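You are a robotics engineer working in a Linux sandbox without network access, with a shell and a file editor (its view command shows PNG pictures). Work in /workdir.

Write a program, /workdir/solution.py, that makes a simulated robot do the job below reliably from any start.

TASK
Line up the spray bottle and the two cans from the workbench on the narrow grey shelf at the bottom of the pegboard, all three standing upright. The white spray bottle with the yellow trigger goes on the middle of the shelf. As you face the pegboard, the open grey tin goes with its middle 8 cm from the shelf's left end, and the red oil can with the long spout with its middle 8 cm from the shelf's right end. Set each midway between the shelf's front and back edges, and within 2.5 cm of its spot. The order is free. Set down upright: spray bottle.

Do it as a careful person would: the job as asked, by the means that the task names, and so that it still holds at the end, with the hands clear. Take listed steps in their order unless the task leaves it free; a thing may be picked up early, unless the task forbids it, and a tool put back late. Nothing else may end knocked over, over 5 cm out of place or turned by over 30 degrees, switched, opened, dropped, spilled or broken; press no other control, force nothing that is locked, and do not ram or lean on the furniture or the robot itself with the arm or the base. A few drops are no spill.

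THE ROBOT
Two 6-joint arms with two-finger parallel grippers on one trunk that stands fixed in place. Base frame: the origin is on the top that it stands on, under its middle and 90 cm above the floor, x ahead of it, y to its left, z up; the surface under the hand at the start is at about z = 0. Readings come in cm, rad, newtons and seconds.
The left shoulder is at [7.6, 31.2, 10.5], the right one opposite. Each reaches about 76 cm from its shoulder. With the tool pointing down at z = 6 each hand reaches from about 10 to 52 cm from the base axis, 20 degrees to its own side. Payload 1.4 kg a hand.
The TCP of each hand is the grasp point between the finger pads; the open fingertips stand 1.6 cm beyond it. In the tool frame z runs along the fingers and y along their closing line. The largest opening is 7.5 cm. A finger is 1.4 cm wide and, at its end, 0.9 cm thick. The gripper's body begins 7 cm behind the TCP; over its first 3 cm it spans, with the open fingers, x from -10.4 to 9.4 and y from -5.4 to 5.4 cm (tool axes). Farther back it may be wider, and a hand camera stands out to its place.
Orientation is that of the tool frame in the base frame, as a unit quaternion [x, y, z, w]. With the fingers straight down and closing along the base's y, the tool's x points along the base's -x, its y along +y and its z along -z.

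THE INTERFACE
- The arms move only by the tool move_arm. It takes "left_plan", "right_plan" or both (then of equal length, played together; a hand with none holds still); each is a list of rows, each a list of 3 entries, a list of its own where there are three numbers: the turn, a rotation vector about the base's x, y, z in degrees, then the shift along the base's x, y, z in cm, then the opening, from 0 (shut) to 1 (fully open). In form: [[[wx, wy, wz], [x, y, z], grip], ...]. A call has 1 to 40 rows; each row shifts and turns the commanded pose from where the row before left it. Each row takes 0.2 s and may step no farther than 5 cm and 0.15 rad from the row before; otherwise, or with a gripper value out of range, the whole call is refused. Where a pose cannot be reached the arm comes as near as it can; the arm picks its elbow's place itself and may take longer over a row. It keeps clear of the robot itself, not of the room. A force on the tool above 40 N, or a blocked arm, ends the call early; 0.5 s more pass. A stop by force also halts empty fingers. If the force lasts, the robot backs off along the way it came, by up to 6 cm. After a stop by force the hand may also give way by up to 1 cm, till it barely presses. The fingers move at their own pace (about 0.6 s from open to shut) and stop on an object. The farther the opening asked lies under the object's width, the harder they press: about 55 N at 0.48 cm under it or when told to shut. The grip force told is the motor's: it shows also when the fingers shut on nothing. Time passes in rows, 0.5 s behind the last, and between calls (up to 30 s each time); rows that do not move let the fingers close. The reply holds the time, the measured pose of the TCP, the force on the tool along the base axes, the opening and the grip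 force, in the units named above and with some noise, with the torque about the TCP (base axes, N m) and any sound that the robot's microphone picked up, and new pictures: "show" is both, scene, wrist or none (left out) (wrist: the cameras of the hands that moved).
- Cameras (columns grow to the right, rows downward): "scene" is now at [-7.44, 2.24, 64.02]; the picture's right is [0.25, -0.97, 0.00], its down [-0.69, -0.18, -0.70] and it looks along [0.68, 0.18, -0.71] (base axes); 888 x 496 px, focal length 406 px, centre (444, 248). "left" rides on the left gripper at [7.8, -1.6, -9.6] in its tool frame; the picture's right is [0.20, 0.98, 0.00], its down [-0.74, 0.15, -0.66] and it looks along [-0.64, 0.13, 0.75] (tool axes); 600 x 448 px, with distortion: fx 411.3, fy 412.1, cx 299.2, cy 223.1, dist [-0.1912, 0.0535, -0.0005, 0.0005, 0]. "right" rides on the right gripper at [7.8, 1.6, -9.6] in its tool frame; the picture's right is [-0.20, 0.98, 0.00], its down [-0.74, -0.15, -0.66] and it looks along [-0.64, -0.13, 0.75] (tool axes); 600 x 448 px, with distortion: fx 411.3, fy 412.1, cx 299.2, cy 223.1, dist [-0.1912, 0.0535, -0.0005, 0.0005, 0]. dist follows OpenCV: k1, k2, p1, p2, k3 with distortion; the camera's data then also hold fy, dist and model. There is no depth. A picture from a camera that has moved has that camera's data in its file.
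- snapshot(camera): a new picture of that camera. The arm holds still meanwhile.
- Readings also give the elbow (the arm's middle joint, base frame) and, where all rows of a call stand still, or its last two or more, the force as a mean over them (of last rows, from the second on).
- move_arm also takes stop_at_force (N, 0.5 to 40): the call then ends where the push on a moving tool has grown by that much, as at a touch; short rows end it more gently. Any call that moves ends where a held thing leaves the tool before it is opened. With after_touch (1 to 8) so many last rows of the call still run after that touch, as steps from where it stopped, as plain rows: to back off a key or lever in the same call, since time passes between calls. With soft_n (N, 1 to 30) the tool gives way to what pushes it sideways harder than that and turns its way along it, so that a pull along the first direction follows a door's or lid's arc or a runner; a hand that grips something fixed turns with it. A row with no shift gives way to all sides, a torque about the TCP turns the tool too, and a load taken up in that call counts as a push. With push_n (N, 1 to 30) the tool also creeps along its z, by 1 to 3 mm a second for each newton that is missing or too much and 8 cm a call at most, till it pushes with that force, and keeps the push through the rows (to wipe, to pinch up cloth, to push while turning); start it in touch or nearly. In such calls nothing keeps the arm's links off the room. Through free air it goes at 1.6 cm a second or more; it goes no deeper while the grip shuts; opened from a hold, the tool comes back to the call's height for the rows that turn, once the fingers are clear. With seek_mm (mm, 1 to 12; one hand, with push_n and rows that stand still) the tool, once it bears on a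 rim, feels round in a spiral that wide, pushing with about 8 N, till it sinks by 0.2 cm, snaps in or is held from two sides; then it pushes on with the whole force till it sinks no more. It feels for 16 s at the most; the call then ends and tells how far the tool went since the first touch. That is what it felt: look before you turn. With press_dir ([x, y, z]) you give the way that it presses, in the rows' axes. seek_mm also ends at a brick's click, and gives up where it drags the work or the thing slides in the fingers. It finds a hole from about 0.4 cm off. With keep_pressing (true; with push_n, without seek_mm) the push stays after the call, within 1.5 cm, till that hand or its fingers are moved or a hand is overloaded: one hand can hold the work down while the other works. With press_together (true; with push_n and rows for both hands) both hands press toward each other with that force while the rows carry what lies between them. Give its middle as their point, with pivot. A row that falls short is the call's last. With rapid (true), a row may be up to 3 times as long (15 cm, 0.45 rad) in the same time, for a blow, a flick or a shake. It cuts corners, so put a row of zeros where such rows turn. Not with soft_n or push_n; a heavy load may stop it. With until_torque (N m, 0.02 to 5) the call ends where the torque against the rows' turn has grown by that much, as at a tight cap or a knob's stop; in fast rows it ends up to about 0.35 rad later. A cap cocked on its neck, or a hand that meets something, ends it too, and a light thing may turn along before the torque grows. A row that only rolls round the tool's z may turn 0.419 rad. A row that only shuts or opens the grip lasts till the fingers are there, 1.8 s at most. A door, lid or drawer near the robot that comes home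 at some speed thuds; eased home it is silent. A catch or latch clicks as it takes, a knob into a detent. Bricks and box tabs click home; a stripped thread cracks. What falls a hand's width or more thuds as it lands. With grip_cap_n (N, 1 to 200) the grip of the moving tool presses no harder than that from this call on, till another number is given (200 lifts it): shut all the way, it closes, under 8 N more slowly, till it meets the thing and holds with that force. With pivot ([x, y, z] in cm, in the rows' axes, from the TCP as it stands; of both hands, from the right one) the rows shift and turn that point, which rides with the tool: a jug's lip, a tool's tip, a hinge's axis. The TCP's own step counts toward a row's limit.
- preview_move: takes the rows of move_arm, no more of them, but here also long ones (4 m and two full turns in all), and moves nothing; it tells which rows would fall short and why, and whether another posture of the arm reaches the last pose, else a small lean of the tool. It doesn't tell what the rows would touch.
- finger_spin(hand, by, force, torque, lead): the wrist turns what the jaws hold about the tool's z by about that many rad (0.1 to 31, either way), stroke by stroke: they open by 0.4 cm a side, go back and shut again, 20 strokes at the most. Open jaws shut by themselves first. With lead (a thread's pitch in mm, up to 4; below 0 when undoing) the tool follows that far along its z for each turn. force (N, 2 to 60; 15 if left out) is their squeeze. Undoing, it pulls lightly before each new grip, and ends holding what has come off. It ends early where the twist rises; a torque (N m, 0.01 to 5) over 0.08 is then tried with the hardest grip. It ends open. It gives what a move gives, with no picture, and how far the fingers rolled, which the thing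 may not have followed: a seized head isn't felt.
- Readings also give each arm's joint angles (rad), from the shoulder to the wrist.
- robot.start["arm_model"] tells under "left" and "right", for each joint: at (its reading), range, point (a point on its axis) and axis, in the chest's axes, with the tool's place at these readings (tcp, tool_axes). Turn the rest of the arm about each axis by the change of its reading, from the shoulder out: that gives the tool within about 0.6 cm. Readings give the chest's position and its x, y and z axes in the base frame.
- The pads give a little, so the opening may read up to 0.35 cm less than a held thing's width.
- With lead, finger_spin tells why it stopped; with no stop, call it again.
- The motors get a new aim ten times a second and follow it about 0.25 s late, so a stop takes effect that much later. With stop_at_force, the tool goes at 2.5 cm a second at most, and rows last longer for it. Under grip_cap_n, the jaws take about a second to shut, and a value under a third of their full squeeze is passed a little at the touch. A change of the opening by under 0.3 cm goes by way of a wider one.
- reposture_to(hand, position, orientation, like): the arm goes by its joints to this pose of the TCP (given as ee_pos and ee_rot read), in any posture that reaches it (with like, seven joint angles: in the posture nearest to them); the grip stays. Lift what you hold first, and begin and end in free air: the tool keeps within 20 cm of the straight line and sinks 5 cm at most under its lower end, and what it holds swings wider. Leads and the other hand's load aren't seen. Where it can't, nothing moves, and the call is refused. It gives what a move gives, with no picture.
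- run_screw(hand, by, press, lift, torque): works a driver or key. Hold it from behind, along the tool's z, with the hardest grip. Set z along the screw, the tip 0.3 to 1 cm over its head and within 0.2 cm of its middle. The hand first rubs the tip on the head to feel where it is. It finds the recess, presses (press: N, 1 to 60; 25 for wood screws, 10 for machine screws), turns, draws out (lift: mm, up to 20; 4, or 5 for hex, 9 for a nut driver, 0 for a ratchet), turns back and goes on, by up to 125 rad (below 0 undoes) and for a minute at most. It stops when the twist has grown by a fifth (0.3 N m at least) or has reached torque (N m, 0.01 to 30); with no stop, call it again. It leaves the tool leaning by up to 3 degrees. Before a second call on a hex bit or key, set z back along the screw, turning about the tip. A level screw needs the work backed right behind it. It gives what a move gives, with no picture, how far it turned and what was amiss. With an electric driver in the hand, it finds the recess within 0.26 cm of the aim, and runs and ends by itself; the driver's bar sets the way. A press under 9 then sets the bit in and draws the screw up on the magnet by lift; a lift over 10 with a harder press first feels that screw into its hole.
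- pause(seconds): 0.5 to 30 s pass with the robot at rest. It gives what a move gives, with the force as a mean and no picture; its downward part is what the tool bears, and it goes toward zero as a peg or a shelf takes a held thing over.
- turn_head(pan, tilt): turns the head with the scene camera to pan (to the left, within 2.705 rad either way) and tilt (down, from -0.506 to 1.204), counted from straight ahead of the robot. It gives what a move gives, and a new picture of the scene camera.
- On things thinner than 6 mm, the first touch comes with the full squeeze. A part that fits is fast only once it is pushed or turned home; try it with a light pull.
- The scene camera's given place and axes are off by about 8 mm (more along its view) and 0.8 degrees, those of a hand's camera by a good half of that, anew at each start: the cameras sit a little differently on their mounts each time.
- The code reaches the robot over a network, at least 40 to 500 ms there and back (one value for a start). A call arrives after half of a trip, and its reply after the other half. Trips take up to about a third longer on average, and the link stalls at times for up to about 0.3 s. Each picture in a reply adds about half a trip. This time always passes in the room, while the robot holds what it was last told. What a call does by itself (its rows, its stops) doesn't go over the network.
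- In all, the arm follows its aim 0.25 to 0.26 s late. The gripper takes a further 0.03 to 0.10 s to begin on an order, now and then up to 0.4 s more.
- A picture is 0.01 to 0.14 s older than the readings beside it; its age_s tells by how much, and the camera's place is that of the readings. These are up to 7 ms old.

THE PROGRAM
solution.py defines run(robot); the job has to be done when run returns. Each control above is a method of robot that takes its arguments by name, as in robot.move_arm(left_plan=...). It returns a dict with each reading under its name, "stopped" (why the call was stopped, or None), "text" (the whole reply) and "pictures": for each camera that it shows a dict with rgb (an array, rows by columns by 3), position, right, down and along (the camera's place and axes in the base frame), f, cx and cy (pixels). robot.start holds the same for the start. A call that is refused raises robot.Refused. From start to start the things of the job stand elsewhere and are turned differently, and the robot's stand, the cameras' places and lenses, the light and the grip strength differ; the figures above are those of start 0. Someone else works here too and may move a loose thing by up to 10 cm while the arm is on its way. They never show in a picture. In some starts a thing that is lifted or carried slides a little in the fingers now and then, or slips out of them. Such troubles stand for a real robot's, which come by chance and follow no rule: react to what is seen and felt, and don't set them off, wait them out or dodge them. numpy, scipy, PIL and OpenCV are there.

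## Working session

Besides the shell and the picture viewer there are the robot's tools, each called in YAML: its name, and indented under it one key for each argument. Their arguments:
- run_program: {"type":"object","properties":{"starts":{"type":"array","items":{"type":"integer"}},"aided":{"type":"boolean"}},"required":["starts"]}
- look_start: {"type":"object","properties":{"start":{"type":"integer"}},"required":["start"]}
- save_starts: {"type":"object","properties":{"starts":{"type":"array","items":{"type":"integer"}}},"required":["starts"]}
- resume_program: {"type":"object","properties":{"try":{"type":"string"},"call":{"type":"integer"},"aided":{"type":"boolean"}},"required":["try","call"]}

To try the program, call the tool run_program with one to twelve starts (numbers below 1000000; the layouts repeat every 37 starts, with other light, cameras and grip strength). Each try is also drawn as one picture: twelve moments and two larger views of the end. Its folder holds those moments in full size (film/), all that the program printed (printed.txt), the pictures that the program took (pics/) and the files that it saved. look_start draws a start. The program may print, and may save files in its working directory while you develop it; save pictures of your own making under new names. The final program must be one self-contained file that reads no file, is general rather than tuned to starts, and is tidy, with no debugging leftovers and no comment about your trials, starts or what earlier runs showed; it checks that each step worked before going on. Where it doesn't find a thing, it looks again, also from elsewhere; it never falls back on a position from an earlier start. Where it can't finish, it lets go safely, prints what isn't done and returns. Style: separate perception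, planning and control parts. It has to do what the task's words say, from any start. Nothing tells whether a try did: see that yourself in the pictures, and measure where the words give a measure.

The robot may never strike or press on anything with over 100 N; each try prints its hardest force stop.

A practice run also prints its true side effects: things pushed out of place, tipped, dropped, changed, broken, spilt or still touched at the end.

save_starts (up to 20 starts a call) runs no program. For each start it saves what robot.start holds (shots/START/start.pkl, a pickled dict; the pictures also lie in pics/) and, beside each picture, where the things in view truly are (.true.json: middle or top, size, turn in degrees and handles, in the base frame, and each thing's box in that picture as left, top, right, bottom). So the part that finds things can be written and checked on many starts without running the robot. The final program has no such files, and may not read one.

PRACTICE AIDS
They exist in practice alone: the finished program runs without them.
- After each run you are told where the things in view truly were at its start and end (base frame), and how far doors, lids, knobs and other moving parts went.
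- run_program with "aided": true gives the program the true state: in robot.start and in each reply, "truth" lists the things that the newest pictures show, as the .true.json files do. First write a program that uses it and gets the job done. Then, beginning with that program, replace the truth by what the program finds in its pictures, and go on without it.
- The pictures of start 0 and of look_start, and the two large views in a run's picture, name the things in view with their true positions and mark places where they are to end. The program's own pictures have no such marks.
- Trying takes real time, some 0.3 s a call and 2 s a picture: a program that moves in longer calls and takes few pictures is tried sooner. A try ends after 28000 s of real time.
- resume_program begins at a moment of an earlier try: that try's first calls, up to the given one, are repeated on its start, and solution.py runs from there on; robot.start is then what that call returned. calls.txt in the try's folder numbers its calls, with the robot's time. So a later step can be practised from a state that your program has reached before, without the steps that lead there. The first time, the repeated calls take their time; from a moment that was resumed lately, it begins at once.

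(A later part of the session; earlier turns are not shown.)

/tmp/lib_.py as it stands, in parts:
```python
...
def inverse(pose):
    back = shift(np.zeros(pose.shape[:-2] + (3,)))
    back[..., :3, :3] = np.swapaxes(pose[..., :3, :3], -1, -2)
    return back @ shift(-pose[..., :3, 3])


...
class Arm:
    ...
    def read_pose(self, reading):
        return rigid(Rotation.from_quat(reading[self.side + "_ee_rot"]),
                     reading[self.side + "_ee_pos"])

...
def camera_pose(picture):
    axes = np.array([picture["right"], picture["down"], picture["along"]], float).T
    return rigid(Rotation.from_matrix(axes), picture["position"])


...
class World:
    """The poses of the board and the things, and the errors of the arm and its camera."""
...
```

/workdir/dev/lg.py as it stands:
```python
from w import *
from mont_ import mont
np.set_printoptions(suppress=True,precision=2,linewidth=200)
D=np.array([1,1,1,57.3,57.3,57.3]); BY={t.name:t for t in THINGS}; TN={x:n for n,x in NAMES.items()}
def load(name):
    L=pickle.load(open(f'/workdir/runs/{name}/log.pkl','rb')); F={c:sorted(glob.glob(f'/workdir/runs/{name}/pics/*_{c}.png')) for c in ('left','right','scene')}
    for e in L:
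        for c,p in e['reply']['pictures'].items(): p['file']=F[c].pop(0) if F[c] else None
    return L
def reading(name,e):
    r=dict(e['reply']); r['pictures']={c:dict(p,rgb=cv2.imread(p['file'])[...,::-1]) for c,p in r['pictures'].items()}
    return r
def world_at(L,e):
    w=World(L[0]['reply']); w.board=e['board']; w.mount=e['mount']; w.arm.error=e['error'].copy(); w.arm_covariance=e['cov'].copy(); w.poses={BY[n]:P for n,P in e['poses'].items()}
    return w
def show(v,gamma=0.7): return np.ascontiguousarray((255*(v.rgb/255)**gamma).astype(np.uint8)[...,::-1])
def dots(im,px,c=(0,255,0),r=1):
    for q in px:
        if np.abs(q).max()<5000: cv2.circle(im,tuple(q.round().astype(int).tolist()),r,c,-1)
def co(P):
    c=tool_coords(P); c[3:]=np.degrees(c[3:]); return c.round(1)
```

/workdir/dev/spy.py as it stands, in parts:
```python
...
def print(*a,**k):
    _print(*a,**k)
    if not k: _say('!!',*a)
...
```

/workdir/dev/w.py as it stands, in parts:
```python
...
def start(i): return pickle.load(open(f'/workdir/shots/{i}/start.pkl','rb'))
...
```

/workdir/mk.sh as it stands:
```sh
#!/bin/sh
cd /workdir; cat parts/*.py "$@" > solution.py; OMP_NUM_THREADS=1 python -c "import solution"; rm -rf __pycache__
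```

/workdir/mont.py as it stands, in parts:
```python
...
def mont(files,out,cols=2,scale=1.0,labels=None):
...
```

run_program:
  starts: [197,198,199,200,201,202,203,204,205,206,207,208]

```text
start 197: the program ran to its end; ended at 287 s after 140 calls; force stops 0; side effects: none; picture: runs/038_start197/film.png
truly, at the start (base frame, cm): degreaser spray bottle middle [44.8, 29.9, 11.2], turned 0.0 degrees; pegboard shelf top [52.7, 37.0, 25.8], turned -90.0 degrees; nut tin middle [44.1, 41.2, 3.0], turned 86.0 degrees; oil can middle [38.1, 14.9, 9.4], turned -107.0 degrees; bench scale tare button middle [38.7, -35.5, 1.9], slid to -0.0 (shut 0.0, open 0.2); bench scale middle [47.3, -30.0, 0.9], turned -90.0 degrees; socket switch middle [58.4, -35.5, 18.7], turned to -7.0 degrees (shut -7.0, open 7.0); clogged sanding disc middle [30.0, -14.5, 0.1], turned -60.0 degrees; ink pad lid middle [36.6, -48.9, 0.2], turned to 180.0 degrees (shut 0.0, open 180.0); ink pad middle [36.6, -56.0, 0.7], turned 0.0 degrees; degreaser spray bottle trigger middle [41.7, 29.9, 18.0], turned to -0.0 degrees (shut 0.0, open 20.0); blue backing pad middle [47.3, -27.0, 55.0], turned 30.0 degrees
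truly, at the end (base frame, cm): degreaser spray bottle middle [52.4, 37.2, 37.0], turned 1.0 degrees; pegboard shelf top [52.7, 37.0, 25.8], turned -90.0 degrees; nut tin middle [52.9, 53.0, 28.8], turned 96.0 degrees; oil can middle [52.9, 21.1, 35.2], turned -85.0 degrees; bench scale tare button middle [38.7, -35.5, 1.9], slid to -0.0 (shut 0.0, open 0.2); bench scale middle [47.3, -30.0, 0.9], turned -90.0 degrees; socket switch middle [58.4, -35.5, 18.7], turned to -7.0 degrees (shut -7.0, open 7.0); clogged sanding disc middle [30.0, -14.5, 0.1], turned -60.0 degrees; ink pad lid middle [36.6, -48.9, 0.2], turned to 180.0 degrees (shut 0.0, open 180.0); degreaser spray bottle trigger middle [49.3, 37.1, 43.8], turned to -0.0 degrees (shut 0.0, open 20.0); ink pad middle [36.6, -56.0, 0.7], turned 0.0 degrees; blue backing pad middle [47.3, -27.0, 55.0], turned 30.0 degrees
truly, parts that move: bench scale tare button slides from 0 (shut) to 2 (open) mm: -0 at the start, -0 to -0 on the way, -0 at the end; socket switch turns from -7 (shut) to 7 (open) degrees: -7 at the start, -7 to -7 on the way, -7 at the end; ink pad lid turns from 0 (shut) to 180 (open) degrees: 180 at the start, 180 to 180 on the way, 180 at the end; degreaser spray bottle trigger turns from 0 (shut) to 20 (open) degrees: -0 at the start, -0 to -0 on the way, -0 at the end

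start 198: the program ran to its end; ended at 351 s after 141 calls; force stops 0; side effects: none; picture: runs/038_start198/film.png
truly, at the start (base frame, cm): degreaser spray bottle middle [40.9, 28.8, 11.2], turned 0.0 degrees; pegboard shelf top [47.7, 42.0, 25.8], turned -90.0 degrees; nut tin middle [22.5, 47.7, 3.0], turned 84.0 degrees; oil can middle [23.5, 18.1, 9.4], turned -170.0 degrees; bench scale middle [42.3, -25.0, 0.9], turned -90.0 degrees; bench scale tare button middle [33.7, -30.5, 1.9], slid to -0.0 (shut 0.0, open 0.2); clogged sanding disc middle [25.0, -9.5, 0.1], turned -60.0 degrees; degreaser spray bottle trigger middle [37.8, 28.8, 18.0], turned to -0.0 degrees (shut 0.0, open 20.0); ink pad lid middle [31.6, -43.9, 0.2], turned to 180.0 degrees (shut 0.0, open 180.0)
truly, at the end (base frame, cm): degreaser spray bottle middle [47.1, 42.0, 37.0], turned 10.0 degrees; pegboard shelf top [47.7, 42.0, 25.8], turned -90.0 degrees; nut tin middle [47.7, 57.7, 28.8], turned 96.0 degrees; oil can middle [47.9, 26.0, 35.2], turned -150.0 degrees; bench scale middle [42.3, -25.0, 0.9], turned -90.0 degrees; bench scale tare button middle [33.7, -30.5, 1.9], slid to -0.0 (shut 0.0, open 0.2); socket switch middle [53.4, -30.5, 18.7], turned to -7.0 degrees (shut -7.0, open 7.0); second socket switch middle [53.4, -33.5, 18.7], turned to 7.0 degrees (shut -7.0, open 7.0); degreaser spray bottle trigger middle [44.1, 41.5, 43.8], turned to -0.0 degrees (shut 0.0, open 20.0); clogged sanding disc middle [25.0, -9.5, 0.1], turned -60.0 degrees; ink pad lid middle [31.6, -43.9, 0.2], turned to 180.0 degrees (shut 0.0, open 180.0); blue backing pad middle [42.3, -22.0, 55.0], turned 30.0 degrees; spanner middle [50.8, 25.6, 57.2],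 turned 168.0 degrees
truly, parts that move: bench scale tare button slides from 0 (shut) to 2 (open) mm: -0 at the start, -0 to -0 on the way, -0 at the end; degreaser spray bottle trigger turns from 0 (shut) to 20 (open) degrees: -0 at the start, -0 to -0 on the way, -0 at the end; ink pad lid turns from 0 (shut) to 180 (open) degrees: 180 at the start, 180 to 180 on the way, 180 at the end; socket switch turns from -7 (shut) to 7 (open) degrees: -7 at the start, -7 to -7 on the way, -7 at the end; second socket switch turns from -7 (shut) to 7 (open) degrees: 7 at the start, 7 to 7 on the way, 7 at the end

start 199: the program ran to its end; ended at 285 s after 145 calls; force stops 0; side effects: none; picture: runs/038_start199/film.png
truly, at the start (base frame, cm): degreaser spray bottle middle [34.6, 37.7, 11.2], turned 0.0 degrees; pegboard shelf top [47.7, 42.0, 25.8], turned -90.0 degrees; nut tin middle [27.2, 48.9, 3.0], turned 171.0 degrees; oil can middle [27.9, 18.0, 9.4], turned -86.0 degrees; bench scale middle [42.3, -25.0, 0.9], turned -90.0 degrees; degreaser spray bottle trigger middle [31.5, 37.7, 18.0], turned to -0.0 degrees (shut 0.0, open 20.0); bench scale tare button middle [33.7, -30.5, 1.9], slid to -0.0 (shut 0.0, open 0.2); clogged sanding disc middle [25.0, -9.5, 0.1], turned -60.0 degrees; ink pad lid middle [31.6, -43.9, 0.2], turned to 180.0 degrees (shut 0.0, open 180.0)
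truly, at the end (base frame, cm): degreaser spray bottle middle [47.0, 42.1, 37.0], turned 10.0 degrees; pegboard shelf top [47.7, 42.0, 25.8], turned -90.0 degrees; nut tin middle [47.7, 58.1, 28.8], turned 128.0 degrees; oil can middle [47.7, 25.9, 35.2], turned -56.0 degrees; bench scale middle [42.3, -25.0, 0.9], turned -90.0 degrees; bench scale tare button middle [33.7, -30.5, 1.9], slid to -0.0 (shut 0.0, open 0.2); second socket switch middle [53.4, -33.5, 18.7], turned to 7.0 degrees (shut -7.0, open 7.0); clogged sanding disc middle [25.0, -9.5, 0.1], turned -60.0 degrees; degreaser spray bottle trigger middle [44.0, 41.6, 43.8], turned to -0.0 degrees (shut 0.0, open 20.0); ink pad lid middle [31.6, -43.9, 0.2], turned to 180.0 degrees (shut 0.0, open 180.0); blue backing pad middle [42.3, -22.0, 55.0], turned 30.0 degrees; spanner middle [50.8, 25.6, 57.2], turned 168.0 degrees
truly, parts that move: degreaser spray bottle trigger turns from 0 (shut) to 20 (open) degrees: -0 at the start, -0 to -0 on the way, -0 at the end; bench scale tare button slides from 0 (shut) to 2 (open) mm: -0 at the start, -0 to -0 on the way, -0 at the end; ink pad lid turns from 0 (shut) to 180 (open) degrees: 180 at the start, 180 to 180 on the way, 180 at the end; second socket switch turns from -7 (shut) to 7 (open) degrees: 7 at the start, 7 to 7 on the way, 7 at the end

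start 200: the program ran to its end; ended at 345 s after 185 calls; force stops 0; side effects: none; picture: runs/038_start200/film.png
truly, at the start (base frame, cm): degreaser spray bottle middle [31.6, 34.8, 11.2], turned 0.0 degrees; nut tin middle [49.2, 38.8, 3.0], turned -8.0 degrees; oil can middle [29.0, 16.7, 9.4], turned 4.0 degrees; degreaser spray bottle trigger middle [28.6, 34.8, 18.0], turned to -0.0 degrees (shut 0.0, open 20.0); bench scale tare button middle [38.7, -35.5, 1.9], slid to -0.0 (shut 0.0, open 0.2); bench scale middle [47.3, -30.0, 0.9], turned -90.0 degrees; clogged sanding disc middle [30.0, -14.5, 0.1], turned -60.0 degrees; ink pad lid middle [36.6, -48.9, 0.2], turned to 180.0 degrees (shut 0.0, open 180.0); rubber stamp middle [26.8, -53.0, 3.9], turned -90.0 degrees; ink pad middle [36.6, -56.0, 0.7], turned 0.0 degrees; blue backing pad middle [47.3, -27.0, 55.0], turned 30.0 degrees
truly, at the end (base frame, cm): degreaser spray bottle middle [52.1, 37.0, 37.0], turned 0.0 degrees; pegboard shelf top [52.7, 37.0, 25.8], turned -90.0 degrees; nut tin middle [52.7, 53.1, 28.8], turned 32.0 degrees; oil can middle [53.0, 21.3, 35.2], turned 91.0 degrees; bench scale tare button middle [38.7, -35.5, 1.9], slid to -0.0 (shut 0.0, open 0.2); bench scale middle [47.3, -30.0, 0.9], turned -90.0 degrees; clogged sanding disc middle [30.0, -14.5, 0.1], turned -60.0 degrees; ink pad lid middle [36.6, -48.9, 0.2], turned to 180.0 degrees (shut 0.0, open 180.0); ink pad middle [36.6, -56.0, 0.7], turned 0.0 degrees; degreaser spray bottle trigger middle [49.0, 37.0, 43.8], turned to -0.0 degrees (shut 0.0, open 20.0); blue backing pad middle [47.3, -27.0, 55.0], turned 30.0 degrees
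truly, parts that move: degreaser spray bottle trigger turns from 0 (shut) to 20 (open) degrees: -0 at the start, -0 to -0 on the way, -0 at the end; bench scale tare button slides from 0 (shut) to 2 (open) mm: -0 at the start, -0 to -0 on the way, -0 at the end; ink pad lid turns from 0 (shut) to 180 (open) degrees: 180 at the start, 180 to 180 on the way, 180 at the end; socket switch turns from -7 (shut) to 7 (open) degrees: -7 at the start, -7 to -7 on the way, -7 at the end; second socket switch turns from -7 (shut) to 7 (open) degrees: 7 at the start, 7 to 7 on the way, 7 at the end
Looking again: the grey tin has slid in the fingers.

start 201: the program ran to its end; ended at 311 s after 154 calls; force stops 0; side effects: none; picture: runs/038_start201/film.png
truly, at the start (base frame, cm): degreaser spray bottle middle [25.0, 14.1, 11.2], turned 0.0 degrees; pegboard shelf top [52.7, 27.0, 25.8], turned -90.0 degrees; nut tin middle [43.6, 28.0, 3.0], turned 94.0 degrees; oil can middle [41.0, -6.9, 9.4], turned 102.0 degrees; clogged sanding disc middle [30.0, -24.5, 0.1], turned -60.0 degrees; bench scale middle [47.3, -40.0, 0.9], turned -90.0 degrees; degreaser spray bottle trigger middle [21.9, 14.1, 18.0], turned to -0.0 degrees (shut 0.0, open 20.0); bench scale tare button middle [38.7, -45.5, 1.9], slid to -0.0 (shut 0.0, open 0.2); socket switch middle [58.4, -45.5, 18.7], turned to -7.0 degrees (shut -7.0, open 7.0); second socket switch middle [58.4, -48.5, 18.7], turned to 7.0 degrees (shut -7.0, open 7.0)
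truly, at the end (base frame, cm): degreaser spray bottle middle [52.0, 27.0, 37.0], turned -1.0 degrees; pegboard shelf top [52.7, 27.0, 25.8], turned -90.0 degrees; nut tin middle [53.0, 43.2, 28.8], turned 119.0 degrees; oil can middle [53.0, 11.1, 35.2], turned 143.0 degrees; clogged sanding disc middle [30.0, -24.5, 0.1], turned -60.0 degrees; bench scale middle [47.3, -40.0, 0.9], turned -90.0 degrees; bench scale tare button middle [38.7, -45.5, 1.9], slid to -0.0 (shut 0.0, open 0.2); socket switch middle [58.4, -45.5, 18.7], turned to -7.0 degrees (shut -7.0, open 7.0); ink pad lid middle [36.6, -58.9, 0.2], turned to 180.0 degrees (shut 0.0, open 180.0); degreaser spray bottle trigger middle [49.0, 27.1, 43.8], turned to -0.0 degrees (shut 0.0, open 20.0); blue backing pad middle [47.3, -37.0, 55.0], turned 30.0 degrees; masking tape middle [55.2, 58.8, 61.8], turned 79.0 degrees
truly, parts that move: degreaser spray bottle trigger turns from 0 (shut) to 20 (open) degrees: -0 at the start, -0 to -0 on the way, -0 at the end; bench scale tare button slides from 0 (shut) to 2 (open) mm: -0 at the start, -0 to -0 on the way, -0 at the end; socket switch turns from -7 (shut) to 7 (open) degrees: -7 at the start, -7 to -7 on the way, -7 at the end; second socket switch turns from -7 (shut) to 7 (open) degrees: 7 at the start, 7 to 7 on the way, 7 at the end; ink pad lid turns from 0 (shut) to 180 (open) degrees: 180 at the start, 180 to 180 on the way, 180 at the end

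start 202: the program ran to its end; ended at 319 s after 142 calls; force stops 0; side effects: none; picture: runs/038_start202/film.png
truly, at the start (base frame, cm): degreaser spray bottle middle [36.3, 14.9, 11.2], turned 0.0 degrees; pegboard shelf top [47.7, 27.0, 25.8], turned -90.0 degrees; nut tin middle [32.1, 30.4, 3.0], turned 7.0 degrees; oil can middle [36.7, -8.8, 9.4], turned -92.0 degrees; clogged sanding disc middle [25.0, -24.5, 0.1], turned -60.0 degrees; bench scale middle [42.3, -40.0, 0.9], turned -90.0 degrees; degreaser spray bottle trigger middle [33.2, 14.9, 18.0], turned to -0.0 degrees (shut 0.0, open 20.0)
truly, at the end (base frame, cm): degreaser spray bottle middle [47.4, 27.0, 37.0], turned 0.0 degrees; pegboard shelf top [47.7, 27.0, 25.8], turned -90.0 degrees; nut tin middle [48.2, 43.1, 28.8], turned 39.0 degrees; oil can middle [48.0, 10.9, 35.2], turned -61.0 degrees; clogged sanding disc middle [25.0, -24.5, 0.1], turned -60.0 degrees; bench scale middle [42.3, -40.0, 0.9], turned -90.0 degrees; degreaser spray bottle trigger middle [44.3, 27.0, 43.8], turned to -0.0 degrees (shut 0.0, open 20.0)
truly, parts that move: degreaser spray bottle trigger turns from 0 (shut) to 20 (open) degrees: -0 at the start, -0 to -0 on the way, -0 at the end; socket switch turns from -7 (shut) to 7 (open) degrees: -7 at the start, -7 to -7 on the way, -7 at the end

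start 203: the program ran to its end; ended at 307 s after 150 calls; force stops 0; side effects: none; picture: runs/038_start203/film.png
truly, at the start (base frame, cm): degreaser spray bottle middle [45.1, 19.0, 11.2], turned 0.0 degrees; pegboard shelf top [52.7, 27.0, 25.8], turned -90.0 degrees; nut tin middle [35.8, 32.9, 3.0], turned -4.0 degrees; oil can middle [46.9, 3.7, 9.4], turned -14.0 degrees; degreaser spray bottle trigger middle [42.0, 19.0, 18.0], turned to -0.0 degrees (shut 0.0, open 20.0); clogged sanding disc middle [30.0, -24.5, 0.1], turned -60.0 degrees; bench scale middle [47.3, -40.0, 0.9], turned -90.0 degrees; bench scale tare button middle [38.7, -45.5, 1.9], slid to -0.0 (shut 0.0, open 0.2); blue backing pad middle [47.3, -37.0, 55.0], turned 30.0 degrees
truly, at the end (base frame, cm): degreaser spray bottle middle [52.1, 27.1, 37.0], turned 1.0 degrees; pegboard shelf top [52.7, 27.0, 25.8], turned -90.0 degrees; nut tin middle [52.7, 42.9, 28.8], turned 5.0 degrees; oil can middle [53.1, 11.2, 35.2], turned 70.0 degrees; clogged sanding disc middle [30.0, -24.5, 0.1], turned -60.0 degrees; bench scale middle [47.3, -40.0, 0.9], turned -90.0 degrees; bench scale tare button middle [38.7, -45.5, 1.9], slid to -0.0 (shut 0.0, open 0.2); socket switch middle [58.4, -45.5, 18.7], turned to -7.0 degrees (shut -7.0, open 7.0); degreaser spray bottle trigger middle [49.1, 27.0, 43.8], turned to -0.0 degrees (shut 0.0, open 20.0); blue backing pad middle [47.3, -37.0, 55.0], turned 30.0 degrees; masking tape middle [55.2, 58.8, 61.8], turned 79.0 degrees
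truly, parts that move: degreaser spray bottle trigger turns from 0 (shut) to 20 (open) degrees: -0 at the start, -0 to -0 on the way, -0 at the end; bench scale tare button slides from 0 (shut) to 2 (open) mm: -0 at the start, -0 to -0 on the way, -0 at the end; socket switch turns from -7 (shut) to 7 (open) degrees: -7 at the start, -7 to -7 on the way, -7 at the end; second socket switch turns from -7 (shut) to 7 (open) degrees: 7 at the start, 7 to 7 on the way, 7 at the end

start 204: the program ran to its end; ended at 483 s after 233 calls; force stops 0; side effects: none; picture: runs/038_start204/film.png
truly, at the start (base frame, cm): degreaser spray bottle middle [31.6, 20.1, 11.2], turned 0.0 degrees; pegboard shelf top [52.7, 22.0, 25.8], turned -90.0 degrees; nut tin middle [47.0, 26.9, 3.0], turned 98.0 degrees; oil can middle [46.4, 2.5, 9.4], turned 167.0 degrees; degreaser spray bottle trigger middle [28.5, 20.1, 18.0], turned to -0.0 degrees (shut 0.0, open 20.0); clogged sanding disc middle [30.0, -29.5, 0.1], turned -60.0 degrees; bench scale middle [47.3, -45.0, 0.9], turned -90.0 degrees; bench scale tare button middle [38.7, -50.5, 1.9], slid to -0.0 (shut 0.0, open 0.2); ink pad lid middle [36.6, -63.9, 0.2], turned to 180.0 degrees (shut 0.0, open 180.0); rubber stamp middle [26.8, -68.0, 3.9], turned -90.0 degrees; blue backing pad middle [47.3, -42.0, 55.0], turned 30.0 degrees; ink pad middle [36.6, -71.0, 0.7], turned 0.0 degrees
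truly, at the end (base frame, cm): degreaser spray bottle middle [52.2, 21.9, 37.0], turned 0.0 degrees; pegboard shelf top [52.7, 22.0, 25.8], turned -90.0 degrees; nut tin middle [52.9, 38.2, 28.8], turned 143.0 degrees; oil can middle [53.1, 6.1, 35.2], turned -159.0 degrees; clogged sanding disc middle [30.0, -29.5, 0.1], turned -60.0 degrees; bench scale middle [47.3, -45.0, 0.9], turned -90.0 degrees; bench scale tare button middle [38.7, -50.5, 1.9], slid to -0.0 (shut 0.0, open 0.2); degreaser spray bottle trigger middle [49.1, 21.9, 43.8], turned to -0.0 degrees (shut 0.0, open 20.0); masking tape middle [55.2, 53.8, 61.8], turned 79.0 degrees
truly, parts that move: degreaser spray bottle trigger turns from 0 (shut) to 20 (open) degrees: -0 at the start, -0 to -0 on the way, -0 at the end; bench scale tare button slides from 0 (shut) to 2 (open) mm: -0 at the start, -0 to -0 on the way, -0 at the end; ink pad lid turns from 0 (shut) to 180 (open) degrees: 180 at the start, 180 to 180 on the way, 180 at the end; socket switch turns from -7 (shut) to 7 (open) degrees: -7 at the start, -7 to -7 on the way, -7 at the end
Looking again: a move ended early (stopped in row 1 (left hand): the held thing left the tool; the commanded pose is now the measured one).
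Looking again: the grey tin is not in the fingers.
Looking again: the grey tin is not where it was thought to be.

start 205: the program ran to its end; ended at 346 s after 151 calls; force stops 0; side effects: none; picture: runs/038_start205/film.png
truly, at the start (base frame, cm): degreaser spray bottle middle [39.8, 14.1, 11.2], turned 0.0 degrees; pegboard shelf top [52.7, 27.0, 25.8], turned -90.0 degrees; nut tin middle [50.6, 26.1, 3.0], turned -85.0 degrees; oil can middle [45.4, -1.0, 9.4], turned -179.0 degrees; clogged sanding disc middle [30.0, -24.5, 0.1], turned -60.0 degrees; bench scale middle [47.3, -40.0, 0.9], turned -90.0 degrees; degreaser spray bottle trigger middle [36.7, 14.1, 18.0], turned to -0.0 degrees (shut 0.0, open 20.0); bench scale tare button middle [38.7, -45.5, 1.9], slid to -0.0 (shut 0.0, open 0.2); socket switch middle [58.4, -45.5, 18.7], turned to -7.0 degrees (shut -7.0, open 7.0); ink pad lid middle [36.6, -58.9, 0.2], turned to 180.0 degrees (shut 0.0, open 180.0); rubber stamp middle [26.8, -63.0, 3.9], turned -90.0 degrees; ink pad middle [36.6, -66.0, 0.7], turned 0.0 degrees; blue backing pad middle [47.3, -37.0, 55.0], turned 30.0 degrees
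truly, at the end (base frame, cm): degreaser spray bottle middle [52.2, 27.1, 37.0], turned 1.0 degrees; pegboard shelf top [52.7, 27.0, 25.8], turned -90.0 degrees; nut tin middle [53.0, 43.1, 28.8], turned -92.0 degrees; oil can middle [52.9, 11.2, 35.2], turned -96.0 degrees; clogged sanding disc middle [30.0, -24.5, 0.1], turned -60.0 degrees; bench scale middle [47.3, -40.0, 0.9], turned -90.0 degrees; bench scale tare button middle [38.7, -45.5, 1.9], slid to -0.0 (shut 0.0, open 0.2); socket switch middle [58.4, -45.5, 18.7], turned to -7.0 degrees (shut -7.0, open 7.0); second socket switch middle [58.4, -48.5, 18.7], turned to 7.0 degrees (shut -7.0, open 7.0); degreaser spray bottle trigger middle [49.1, 27.1, 43.8], turned to -0.0 degrees (shut 0.0, open 20.0); masking tape middle [55.2, 58.8, 61.8], turned 79.0 degrees
truly, parts that move: degreaser spray bottle trigger turns from 0 (shut) to 20 (open) degrees: -0 at the start, -0 to -0 on the way, -0 at the end; bench scale tare button slides from 0 (shut) to 2 (open) mm: -0 at the start, -0 to -0 on the way, -0 at the end; socket switch turns from -7 (shut) to 7 (open) degrees: -7 at the start, -7 to -7 on the way, -7 at the end; ink pad lid turns from 0 (shut) to 180 (open) degrees: 180 at the start, 180 to 180 on the way, 180 at the end; second socket switch turns from -7 (shut) to 7 (open) degrees: 7 at the start, 7 to 7 on the way, 7 at the end

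start 206: the program ran to its end; ended at 324 s after 145 calls; force stops 0; side effects: none; picture: runs/038_start206/film.png
truly, at the start (base frame, cm): degreaser spray bottle middle [45.8, 30.3, 11.2], turned 0.0 degrees; pegboard shelf top [52.7, 37.0, 25.8], turned -90.0 degrees; nut tin middle [32.5, 36.0, 3.0], turned 90.0 degrees; oil can middle [41.4, 18.4, 9.4], turned 88.0 degrees; bench scale tare button middle [38.7, -35.5, 1.9], slid to -0.0 (shut 0.0, open 0.2); bench scale middle [47.3, -30.0, 0.9], turned -90.0 degrees; socket switch middle [58.4, -35.5, 18.7], turned to -7.0 degrees (shut -7.0, open 7.0); clogged sanding disc middle [30.0, -14.5, 0.1], turned -60.0 degrees; ink pad lid middle [36.6, -48.9, 0.2], turned to 180.0 degrees (shut 0.0, open 180.0); degreaser spray bottle trigger middle [42.7, 30.3, 18.0], turned to -0.0 degrees (shut 0.0, open 20.0); blue backing pad middle [47.3, -27.0, 55.0], turned 30.0 degrees
truly, at the end (base frame, cm): degreaser spray bottle middle [52.0, 37.0, 37.0], turned 0.0 degrees; pegboard shelf top [52.7, 37.0, 25.8], turned -90.0 degrees; nut tin middle [52.7, 53.0, 28.8], turned 69.0 degrees; oil can middle [53.2, 21.2, 35.2], turned 132.0 degrees; bench scale tare button middle [38.7, -35.5, 1.9], slid to -0.0 (shut 0.0, open 0.2); bench scale middle [47.3, -30.0, 0.9], turned -90.0 degrees; socket switch middle [58.4, -35.5, 18.7], turned to -7.0 degrees (shut -7.0, open 7.0); clogged sanding disc middle [30.0, -14.5, 0.1], turned -60.0 degrees; ink pad lid middle [36.6, -48.9, 0.2], turned to 180.0 degrees (shut 0.0, open 180.0); degreaser spray bottle trigger middle [48.9, 37.0, 43.8], turned to -0.0 degrees (shut 0.0, open 20.0); blue backing pad middle [47.3, -27.0, 55.0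], turned 30.0 degrees
truly, parts that move: bench scale tare button slides from 0 (shut) to 2 (open) mm: -0 at the start, -0 to -0 on the way, -0 at the end; socket switch turns from -7 (shut) to 7 (open) degrees: -7 at the start, -7 to -7 on the way, -7 at the end; ink pad lid turns from 0 (shut) to 180 (open) degrees: 180 at the start, 180 to 180 on the way, 180 at the end; degreaser spray bottle trigger turns from 0 (shut) to 20 (open) degrees: -0 at the start, -0 to -0 on the way, -0 at the end

start 207: the program ran to its end; ended at 358 s after 158 calls; force stops 0; side effects: none; picture: runs/038_start207/film.png
truly, at the start (base frame, cm): degreaser spray bottle middle [43.2, 14.3, 11.2], turned 0.0 degrees; pegboard shelf top [47.7, 27.0, 25.8], turned -90.0 degrees; nut tin middle [26.1, 29.4, 3.0], turned 7.0 degrees; oil can middle [36.5, -5.3, 9.4], turned 101.0 degrees; clogged sanding disc middle [25.0, -24.5, 0.1], turned -60.0 degrees; bench scale middle [42.3, -40.0, 0.9], turned -90.0 degrees; degreaser spray bottle trigger middle [40.1, 14.3, 18.0], turned to -0.0 degrees (shut 0.0, open 20.0)
truly, at the end (base frame, cm): degreaser spray bottle middle [47.2, 26.8, 37.0], turned 1.0 degrees; pegboard shelf top [47.7, 27.0, 25.8], turned -90.0 degrees; nut tin middle [47.5, 43.0, 28.8], turned 60.0 degrees; oil can middle [47.6, 11.5, 35.2], turned 147.0 degrees; clogged sanding disc middle [25.0, -24.5, 0.1], turned -60.0 degrees; bench scale middle [42.3, -40.0, 0.9], turned -90.0 degrees; degreaser spray bottle trigger middle [44.1, 26.8, 43.8], turned to -0.0 degrees (shut 0.0, open 20.0)
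truly, parts that move: degreaser spray bottle trigger turns from 0 (shut) to 20 (open) degrees: -0 at the start, -0 to -0 on the way, -0 at the end

start 208: the program ran to its end; ended at 785 s after 399 calls; force stops 5, the hardest at 41 N; side effects: none; picture: runs/038_start208/film.png
truly, at the start (base frame, cm): degreaser spray bottle middle [44.0, 19.9, 11.2], turned 0.0 degrees; nut tin middle [36.8, 32.0, 3.0], turned 8.0 degrees; oil can middle [32.1, 15.1, 9.4], turned 105.0 degrees; bench scale tare button middle [38.7, -35.5, 1.9], slid to -0.0 (shut 0.0, open 0.2); bench scale middle [47.3, -30.0, 0.9], turned -90.0 degrees; degreaser spray bottle trigger middle [40.9, 19.9, 18.0], turned to -0.0 degrees (shut 0.0, open 20.0); clogged sanding disc middle [30.0, -14.5, 0.1], turned -60.0 degrees; ink pad lid middle [36.6, -48.9, 0.2], turned to 180.0 degrees (shut 0.0, open 180.0); ink pad middle [36.6, -56.0, 0.7], turned 0.0 degrees
truly, at the end (base frame, cm): degreaser spray bottle middle [52.3, 37.2, 37.0], turned -8.0 degrees; pegboard shelf top [52.7, 37.0, 25.8], turned -90.0 degrees; nut tin middle [52.7, 52.9, 28.8], turned 16.0 degrees; oil can middle [53.2, 21.2, 35.2], turned 135.0 degrees; bench scale tare button middle [38.7, -35.5, 1.9], slid to -0.0 (shut 0.0, open 0.2); bench scale middle [47.3, -30.0, 0.9], turned -90.0 degrees; clogged sanding disc middle [30.0, -14.5, 0.1], turned -60.0 degrees; ink pad lid middle [36.6, -48.9, 0.2], turned to 180.0 degrees (shut 0.0, open 180.0); rubber stamp middle [26.8, -53.0, 3.9], turned -90.0 degrees; ink pad middle [36.6, -56.0, 0.7], turned 0.0 degrees; degreaser spray bottle trigger middle [49.3, 37.6, 43.8], turned to -0.0 degrees (shut 0.0, open 20.0); blue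 backing pad middle [47.3, -27.0, 55.0], turned 30.0 degrees
truly, parts that move: bench scale tare button slides from 0 (shut) to 2 (open) mm: -0 at the start, -0 to -0 on the way, -0 at the end; degreaser spray bottle trigger turns from 0 (shut) to 20 (open) degrees: -0 at the start, -0 to -0 on the way, -0 at the end; ink pad lid turns from 0 (shut) to 180 (open) degrees: 180 at the start, 180 to 180 on the way, 180 at the end
Looking again: the spray bottle has slid in the fingers.
Looking again: a move ended early (stopped in row 3 (left hand): the force on the tool passed its limit at 40 N (the readings are from after the stop); the commanded pose is now the measured one).
Looking again: a move ended early (stopped in row 2 (left hand): the force on the tool passed its limit at 41 N (the readings are from after the stop); the commanded pose is now the measured one).
Looking again: a move ended early (stopped in row 14 (left hand): the force on the tool passed its limit at 41 N (the readings are from after the stop); the commanded pose is now the measured one).
Looking again: a move ended early (stopped in row 3 (left hand): the force on the tool passed its limit at 40 N (the readings are from after the stop); the commanded pose is now the measured one).
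Looking again: a move ended early (stopped in row 13 (left hand): the force on the tool passed its limit at 40 N (the readings are from after the stop); the commanded pose is now the measured one).
```

View /workdir/runs/038_start208/film.png

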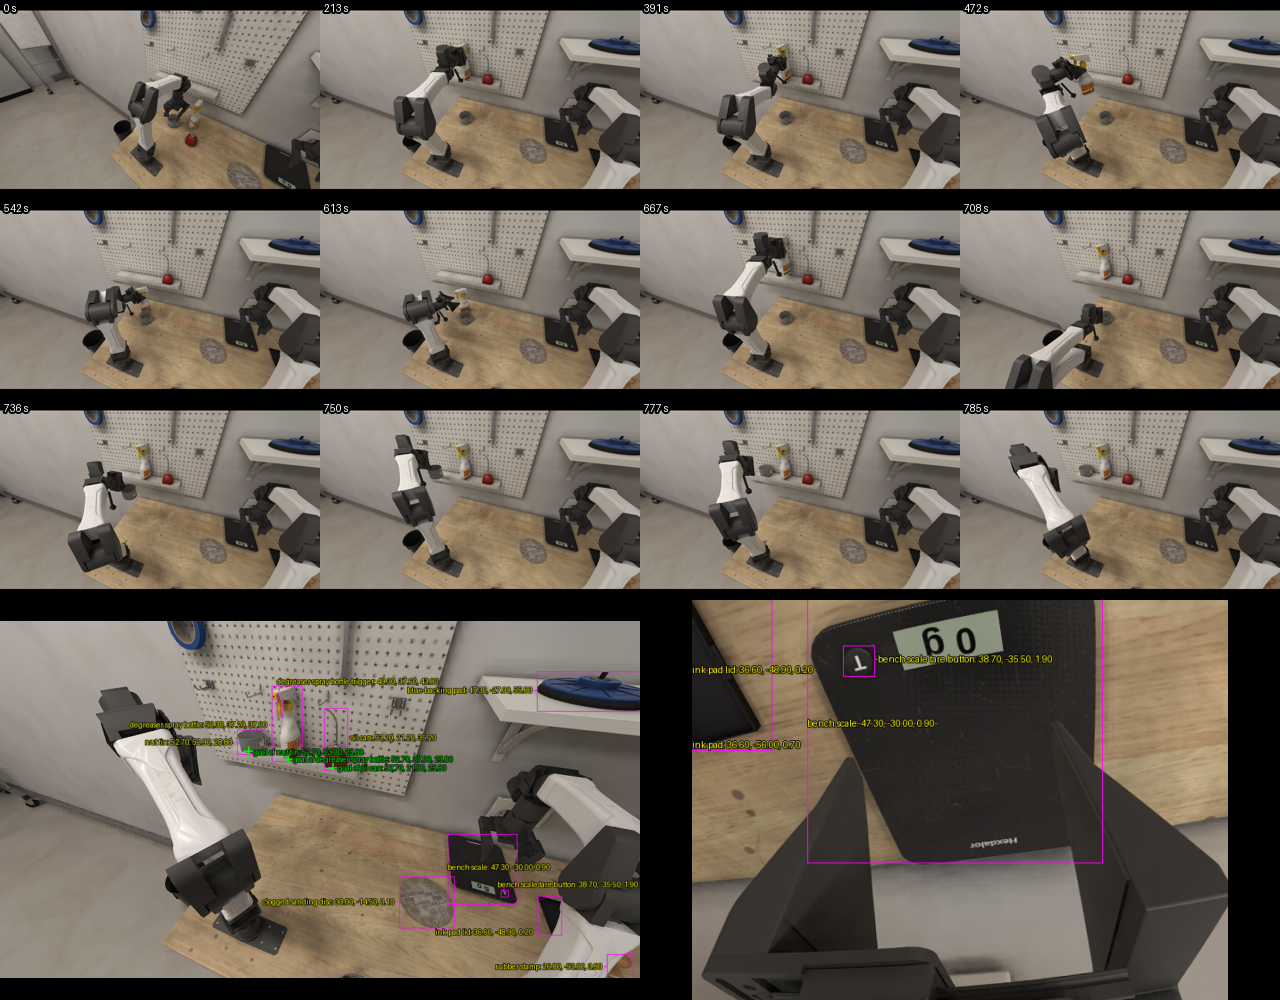

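```bash
cd /workdir; grep -v "s move_arm$" runs/038_start208/calls.txt | cut -c1-160; ls runs/038_start208/pics | wc -l; ls runs/038_start208/pics | head -8; cat runs/038_start208/pics/$(ls runs/038_start208/pics | grep left.json | sed -n 20p)
```

```text
1 1.3 s turn_head
508
000_left.json
000_left.png
000_right.json
000_right.png
000_scene.json
000_scene.png
001_scene.json
001_scene.png
{"position": [25.39, 26.76, 31.8], "right": [-0.5747, 0.7968, -0.1865], "down": [-0.2521, 0.0444, 0.9667], "along": [0.7786, 0.6025, 0.1754], "f": 411.3, "cx": 299.2, "cy": 223.1, "fy": 412.1, "dist": [-0.1912, 0.0535, -0.0005, 0.0005, 0], "model": "radial", "age_s": 0.031}
```

```bash
cd /workdir/dev; cat mont_.py; cat > /tmp/t.py <<'EOF'
from lg import *
d='/workdir/runs/038_start208/pics/'
F=sorted(glob.glob(d+'*_left.json'))
S=start(0); w=World(S); told=inverse(w.arm.read_pose(S))@camera_pose(S['pictures']['left'])
for f in F:
    n=int(f.split('/')[-1][:3])
    if 45<=n<=190:
        p=json.load(open(f)); T=camera_pose(p)@inverse(told)
        print(n,co(T),end=' | ' if n%3 else '\n')
EOF
OMP_NUM_THREADS=1 PYTHONPATH=.:$PYTHONPATH python /tmp/t.py | sed 's/  */ /g'
```

```text
import sys,cv2,numpy as np
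def mont(files,out,cols=2,scale=1.0,labels=None):
    ims=[cv2.imread(f) if isinstance(f,str) else f for f in files]
    h=max(i.shape[0] for i in ims); w=max(i.shape[1] for i in ims)
    rows=(len(ims)+cols-1)//cols
    M=np.zeros((rows*h,cols*w,3),np.uint8)
    for k,i in enumerate(ims):
        r,c=divmod(k,cols); M[r*h:r*h+i.shape[0],c*w:c*w+i.shape[1]]=i
        lab=labels[k] if labels else (files[k][-34:] if isinstance(files[k],str) else str(k))
        cv2.putText(M,lab,(c*w+5,r*h+18),0,0.6,(0,255,0),2)
    if scale!=1: M=cv2.resize(M,None,fx=scale,fy=scale,interpolation=cv2.INTER_AREA if scale<1 else cv2.INTER_CUBIC)
    cv2.imwrite(out,M)
if __name__=='__main__':
    mont(sys.argv[4:],sys.argv[1],int(sys.argv[2]),float(sys.argv[3]))
47 [54.2 21.6 36.3 28.5 -0.3 15.9] | 51 [54.2 21.6 34.3 28.4 -1. 15.2]
56 [42.3 26.6 34.5 29.1 -0.3 22.4] | 58 [35.3 34.3 33.7 29.7 -0.7 30.1] | 60 [28.5 41.8 33.1 30.4 -1.4 37.2]
62 [22.8 48.1 32.4 31.2 -1.6 43.1] | 65 [26.7 40.7 27.4 23.4 -0.7 27. ] | 67 [30.5 34.9 20.5 18.6 0.7 21.3] | 69 [33.9 26.7 14.7 10. 1.7 9.5]
71 [39.6 19.8 12.4 -1.3 1.1 -4.2] | 77 [42.2 19.7 12.8 -1.8 1.1 -4.7] | 79 [45.2 19.9 13.4 -2.1 0.4 -4.9] | 81 [45.2 19.8 13.1 -2.1 0.5 -4.7]
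85 [45.2 19.9 14. -2.1 0.3 -4.8] | 87 [37.3 19.3 20.6 -1.6 0.5 -5.5]
89 [30.3 22.5 26. -8.4 0.3 -5.4] | 91 [ 27. 31. 30.7 -24.7 -2.5 -5.8] | 92 [ 26.9 30.9 30.7 -25.2 -3.1 -5.7] | 94 [ 27.1 32.4 39.4 -23.8 -2.3 -5.6] | 96 [ 30.1 38.4 44.6 -23. -6.5 -5.3]
98 [ 38. 41. 42.8 -19.8 -1.2 -5.8] | 100 [43.1 36.6 40.5 -1.7 1.3 -1.4] | 104 [43.7 36.8 42.4 -1.7 2.3 -5. ] | 106 [53.5 36.4 42.5 -2. 2.4 -6.1] | 110 [53.5 36.8 41.1 -1.8 2.4 -6.7] | 114 [53.4 36.9 39.3 -1.8 0.6 -5.5]
117 [ 53.3 37.2 38.8 -1.2 0.3 -10.2]
122 [54. 37.1 39. -1.7 -0.5 -4.6] | 126 [49.4 37.9 42.8 -4.8 -0.3 -6. ]
128 [43.8 36.7 40.3 -2. 0.2 -8.1] | 130 [43.7 36.7 40.5 -2.1 0.2 -4.7] | 132 [53.2 36.4 40.4 -2.3 0.2 -4. ]
135 [ 53.2 36.5 40.4 -1.9 0.5 -11.4]
137 [ 53.2 36.7 40.3 -1.7 1. -13.7] | 142 [ 53.2 36.8 39.1 -1.5 1.1 -14.6] | 147 [ 53.3 36.8 39.1 -1.7 1.2 -14.4]
152 [ 53.3 36.8 39. -1.8 1.5 -14.3] | 157 [ 53.4 36.8 39. -1.9 1.2 -14.3] | 160 [ 53. 36.7 38.8 -1.5 2. -19.1] | 163 [ 54.1 36.9 38.9 -2.1 0.4 -13.5] | 167 [ 48.8 37.9 43.1 -4.1 0.8 -14.5] | 169 [ 43.5 36.7 40.6 -1.8 0.9 -14.7] | 171 [ 53.4 36.5 40.8 -1.6 -0.2 -12.9]
176 [ 53.2 36.7 39.1 -1.8 1.2 -14.1] | 179 [ 53. 36.9 38.8 -1.4 1.4 -18.4] | 181 [ 54.1 37. 38.9 -1.9 0.5 -14.2] | 185 [ 48.6 37.8 42.7 -4.4 0.5 -14.1] | 187 [ 43.5 36.7 40.4 -2. 1. -14.9] | 
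```

```bash
cd /workdir/dev; cat > /tmp/t.py <<'EOF'
from lg import *
d='/workdir/runs/038_start208/pics/'
def L(n): return cv2.resize(cv2.imread(d+'%03d_left.png'%n),(400,299),interpolation=cv2.INTER_AREA)
def S(n):
    f=[d+'%03d_scene.png'%k for k in (n-1,n+1,n) if os.path.exists(d+'%03d_scene.png'%k)][0]
    return cv2.resize(cv2.imread(f)[60:240,280:520],(400,299),interpolation=cv2.INTER_CUBIC)
ns=[85,98,100,114]; ms=[117,137,160,169]
mont([L(n) for n in ns]+[S(n) for n in ns]+[L(n) for n in ms]+[S(n) for n in ms],'/tmp/a.png',4,0.9,[str(n) for n in ns+ns+ms+ms])
EOF
OMP_NUM_THREADS=1 PYTHONPATH=.:$PYTHONPATH python /tmp/t.py
```

```text
(no output)
```

View /tmp/a.png

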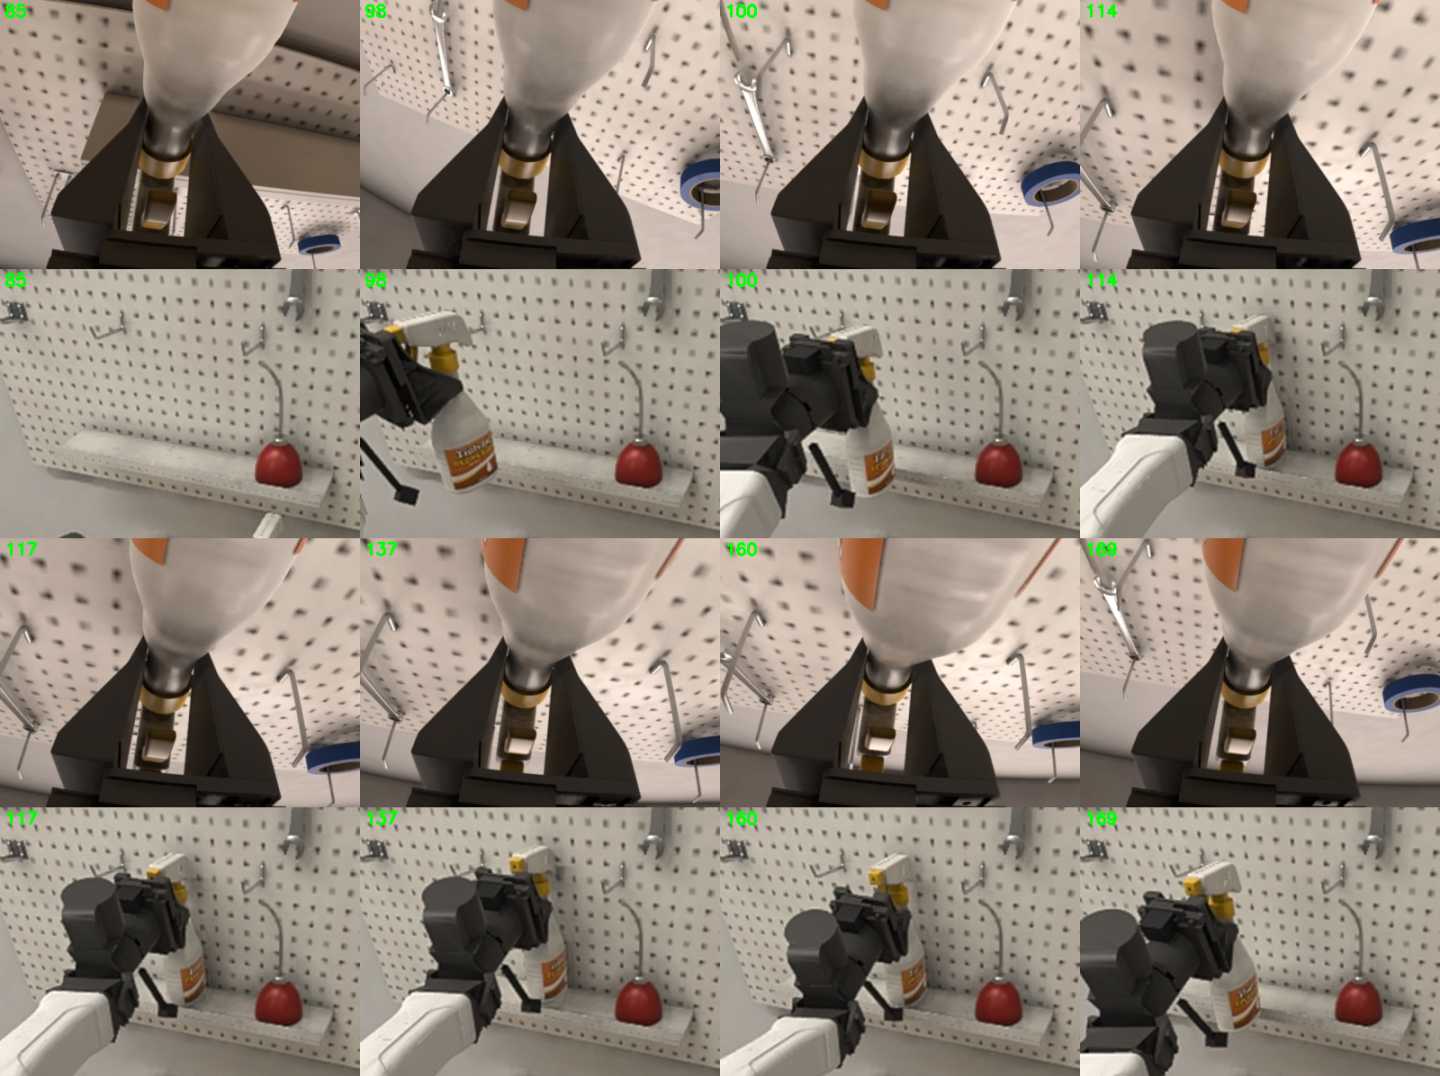

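```bash
cd /workdir; cp solution.py dev/bak/final_038.py; ./mk.sh dev/spy.py; cat dev/ex.sh
```

```text
#!/bin/sh
# ex.sh RUN FROM TO : compact excerpt
awk -v a=$2 -v b=$3 '/^[0-9]+ t/{n=$1} n>=a&&n<=b' /workdir/runs/$1/log.txt | grep -v "hand_gauge\|fit_resting\|search" | sed 's/survey/sv/;s/travel/tr/;s/deliver/dl/;s/lead \[[^]]*\]//;s/  */ /g;s/ [0-9.]*s$//;s/sight_held/H/' | awk '/rows 1 (both|wrist|scene)/{printf "%s ",$1; next} /rows 3 \[/&&!/stopped/{next} {print}' | cut -c1-150
```

run_program:
  starts: [208]
  aided: true

```text
start 208: the program ran to its end; ended at 311 s after 156 calls; force stops 0; side effects: none; picture: runs/039_start208/film.png
truly, at the start (base frame, cm): degreaser spray bottle middle [44.0, 19.9, 11.2], turned 0.0 degrees; nut tin middle [36.8, 32.0, 3.0], turned 8.0 degrees; oil can middle [32.1, 15.1, 9.4], turned 105.0 degrees; bench scale tare button middle [38.7, -35.5, 1.9], slid to -0.0 (shut 0.0, open 0.2); bench scale middle [47.3, -30.0, 0.9], turned -90.0 degrees; degreaser spray bottle trigger middle [40.9, 19.9, 18.0], turned to -0.0 degrees (shut 0.0, open 20.0); clogged sanding disc middle [30.0, -14.5, 0.1], turned -60.0 degrees; ink pad lid middle [36.6, -48.9, 0.2], turned to 180.0 degrees (shut 0.0, open 180.0); ink pad middle [36.6, -56.0, 0.7], turned 0.0 degrees
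truly, at the end (base frame, cm): degreaser spray bottle middle [52.1, 37.1, 37.0], turned 0.0 degrees; pegboard shelf top [52.7, 37.0, 25.8], turned -90.0 degrees; nut tin middle [52.4, 52.9, 28.8], turned 19.0 degrees; oil can middle [53.0, 21.2, 35.2], turned 136.0 degrees; bench scale tare button middle [38.7, -35.5, 1.9], slid to -0.0 (shut 0.0, open 0.2); bench scale middle [47.3, -30.0, 0.9], turned -90.0 degrees; clogged sanding disc middle [30.0, -14.5, 0.1], turned -60.0 degrees; ink pad lid middle [36.6, -48.9, 0.2], turned to 180.0 degrees (shut 0.0, open 180.0); rubber stamp middle [26.8, -53.0, 3.9], turned -90.0 degrees; ink pad middle [36.6, -56.0, 0.7], turned 0.0 degrees; degreaser spray bottle trigger middle [49.0, 37.1, 43.8], turned to -0.0 degrees (shut 0.0, open 20.0); blue backing pad middle [47.3, -27.0, 55.0], turned 30.0 degrees
truly, parts that move: bench scale tare button slides from 0 (shut) to 2 (open) mm: -0 at the start, -0 to -0 on the way, -0 at the end; degreaser spray bottle trigger turns from 0 (shut) to 20 (open) degrees: -0 at the start, -0 to -0 on the way, -0 at the end; ink pad lid turns from 0 (shut) to 180 (open) degrees: 180 at the start, 180 to 180 on the way, 180 at the end
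Looking again: the spray bottle has slid in the fingers.
Looking again: the spray bottle has slid in the fingers.
```

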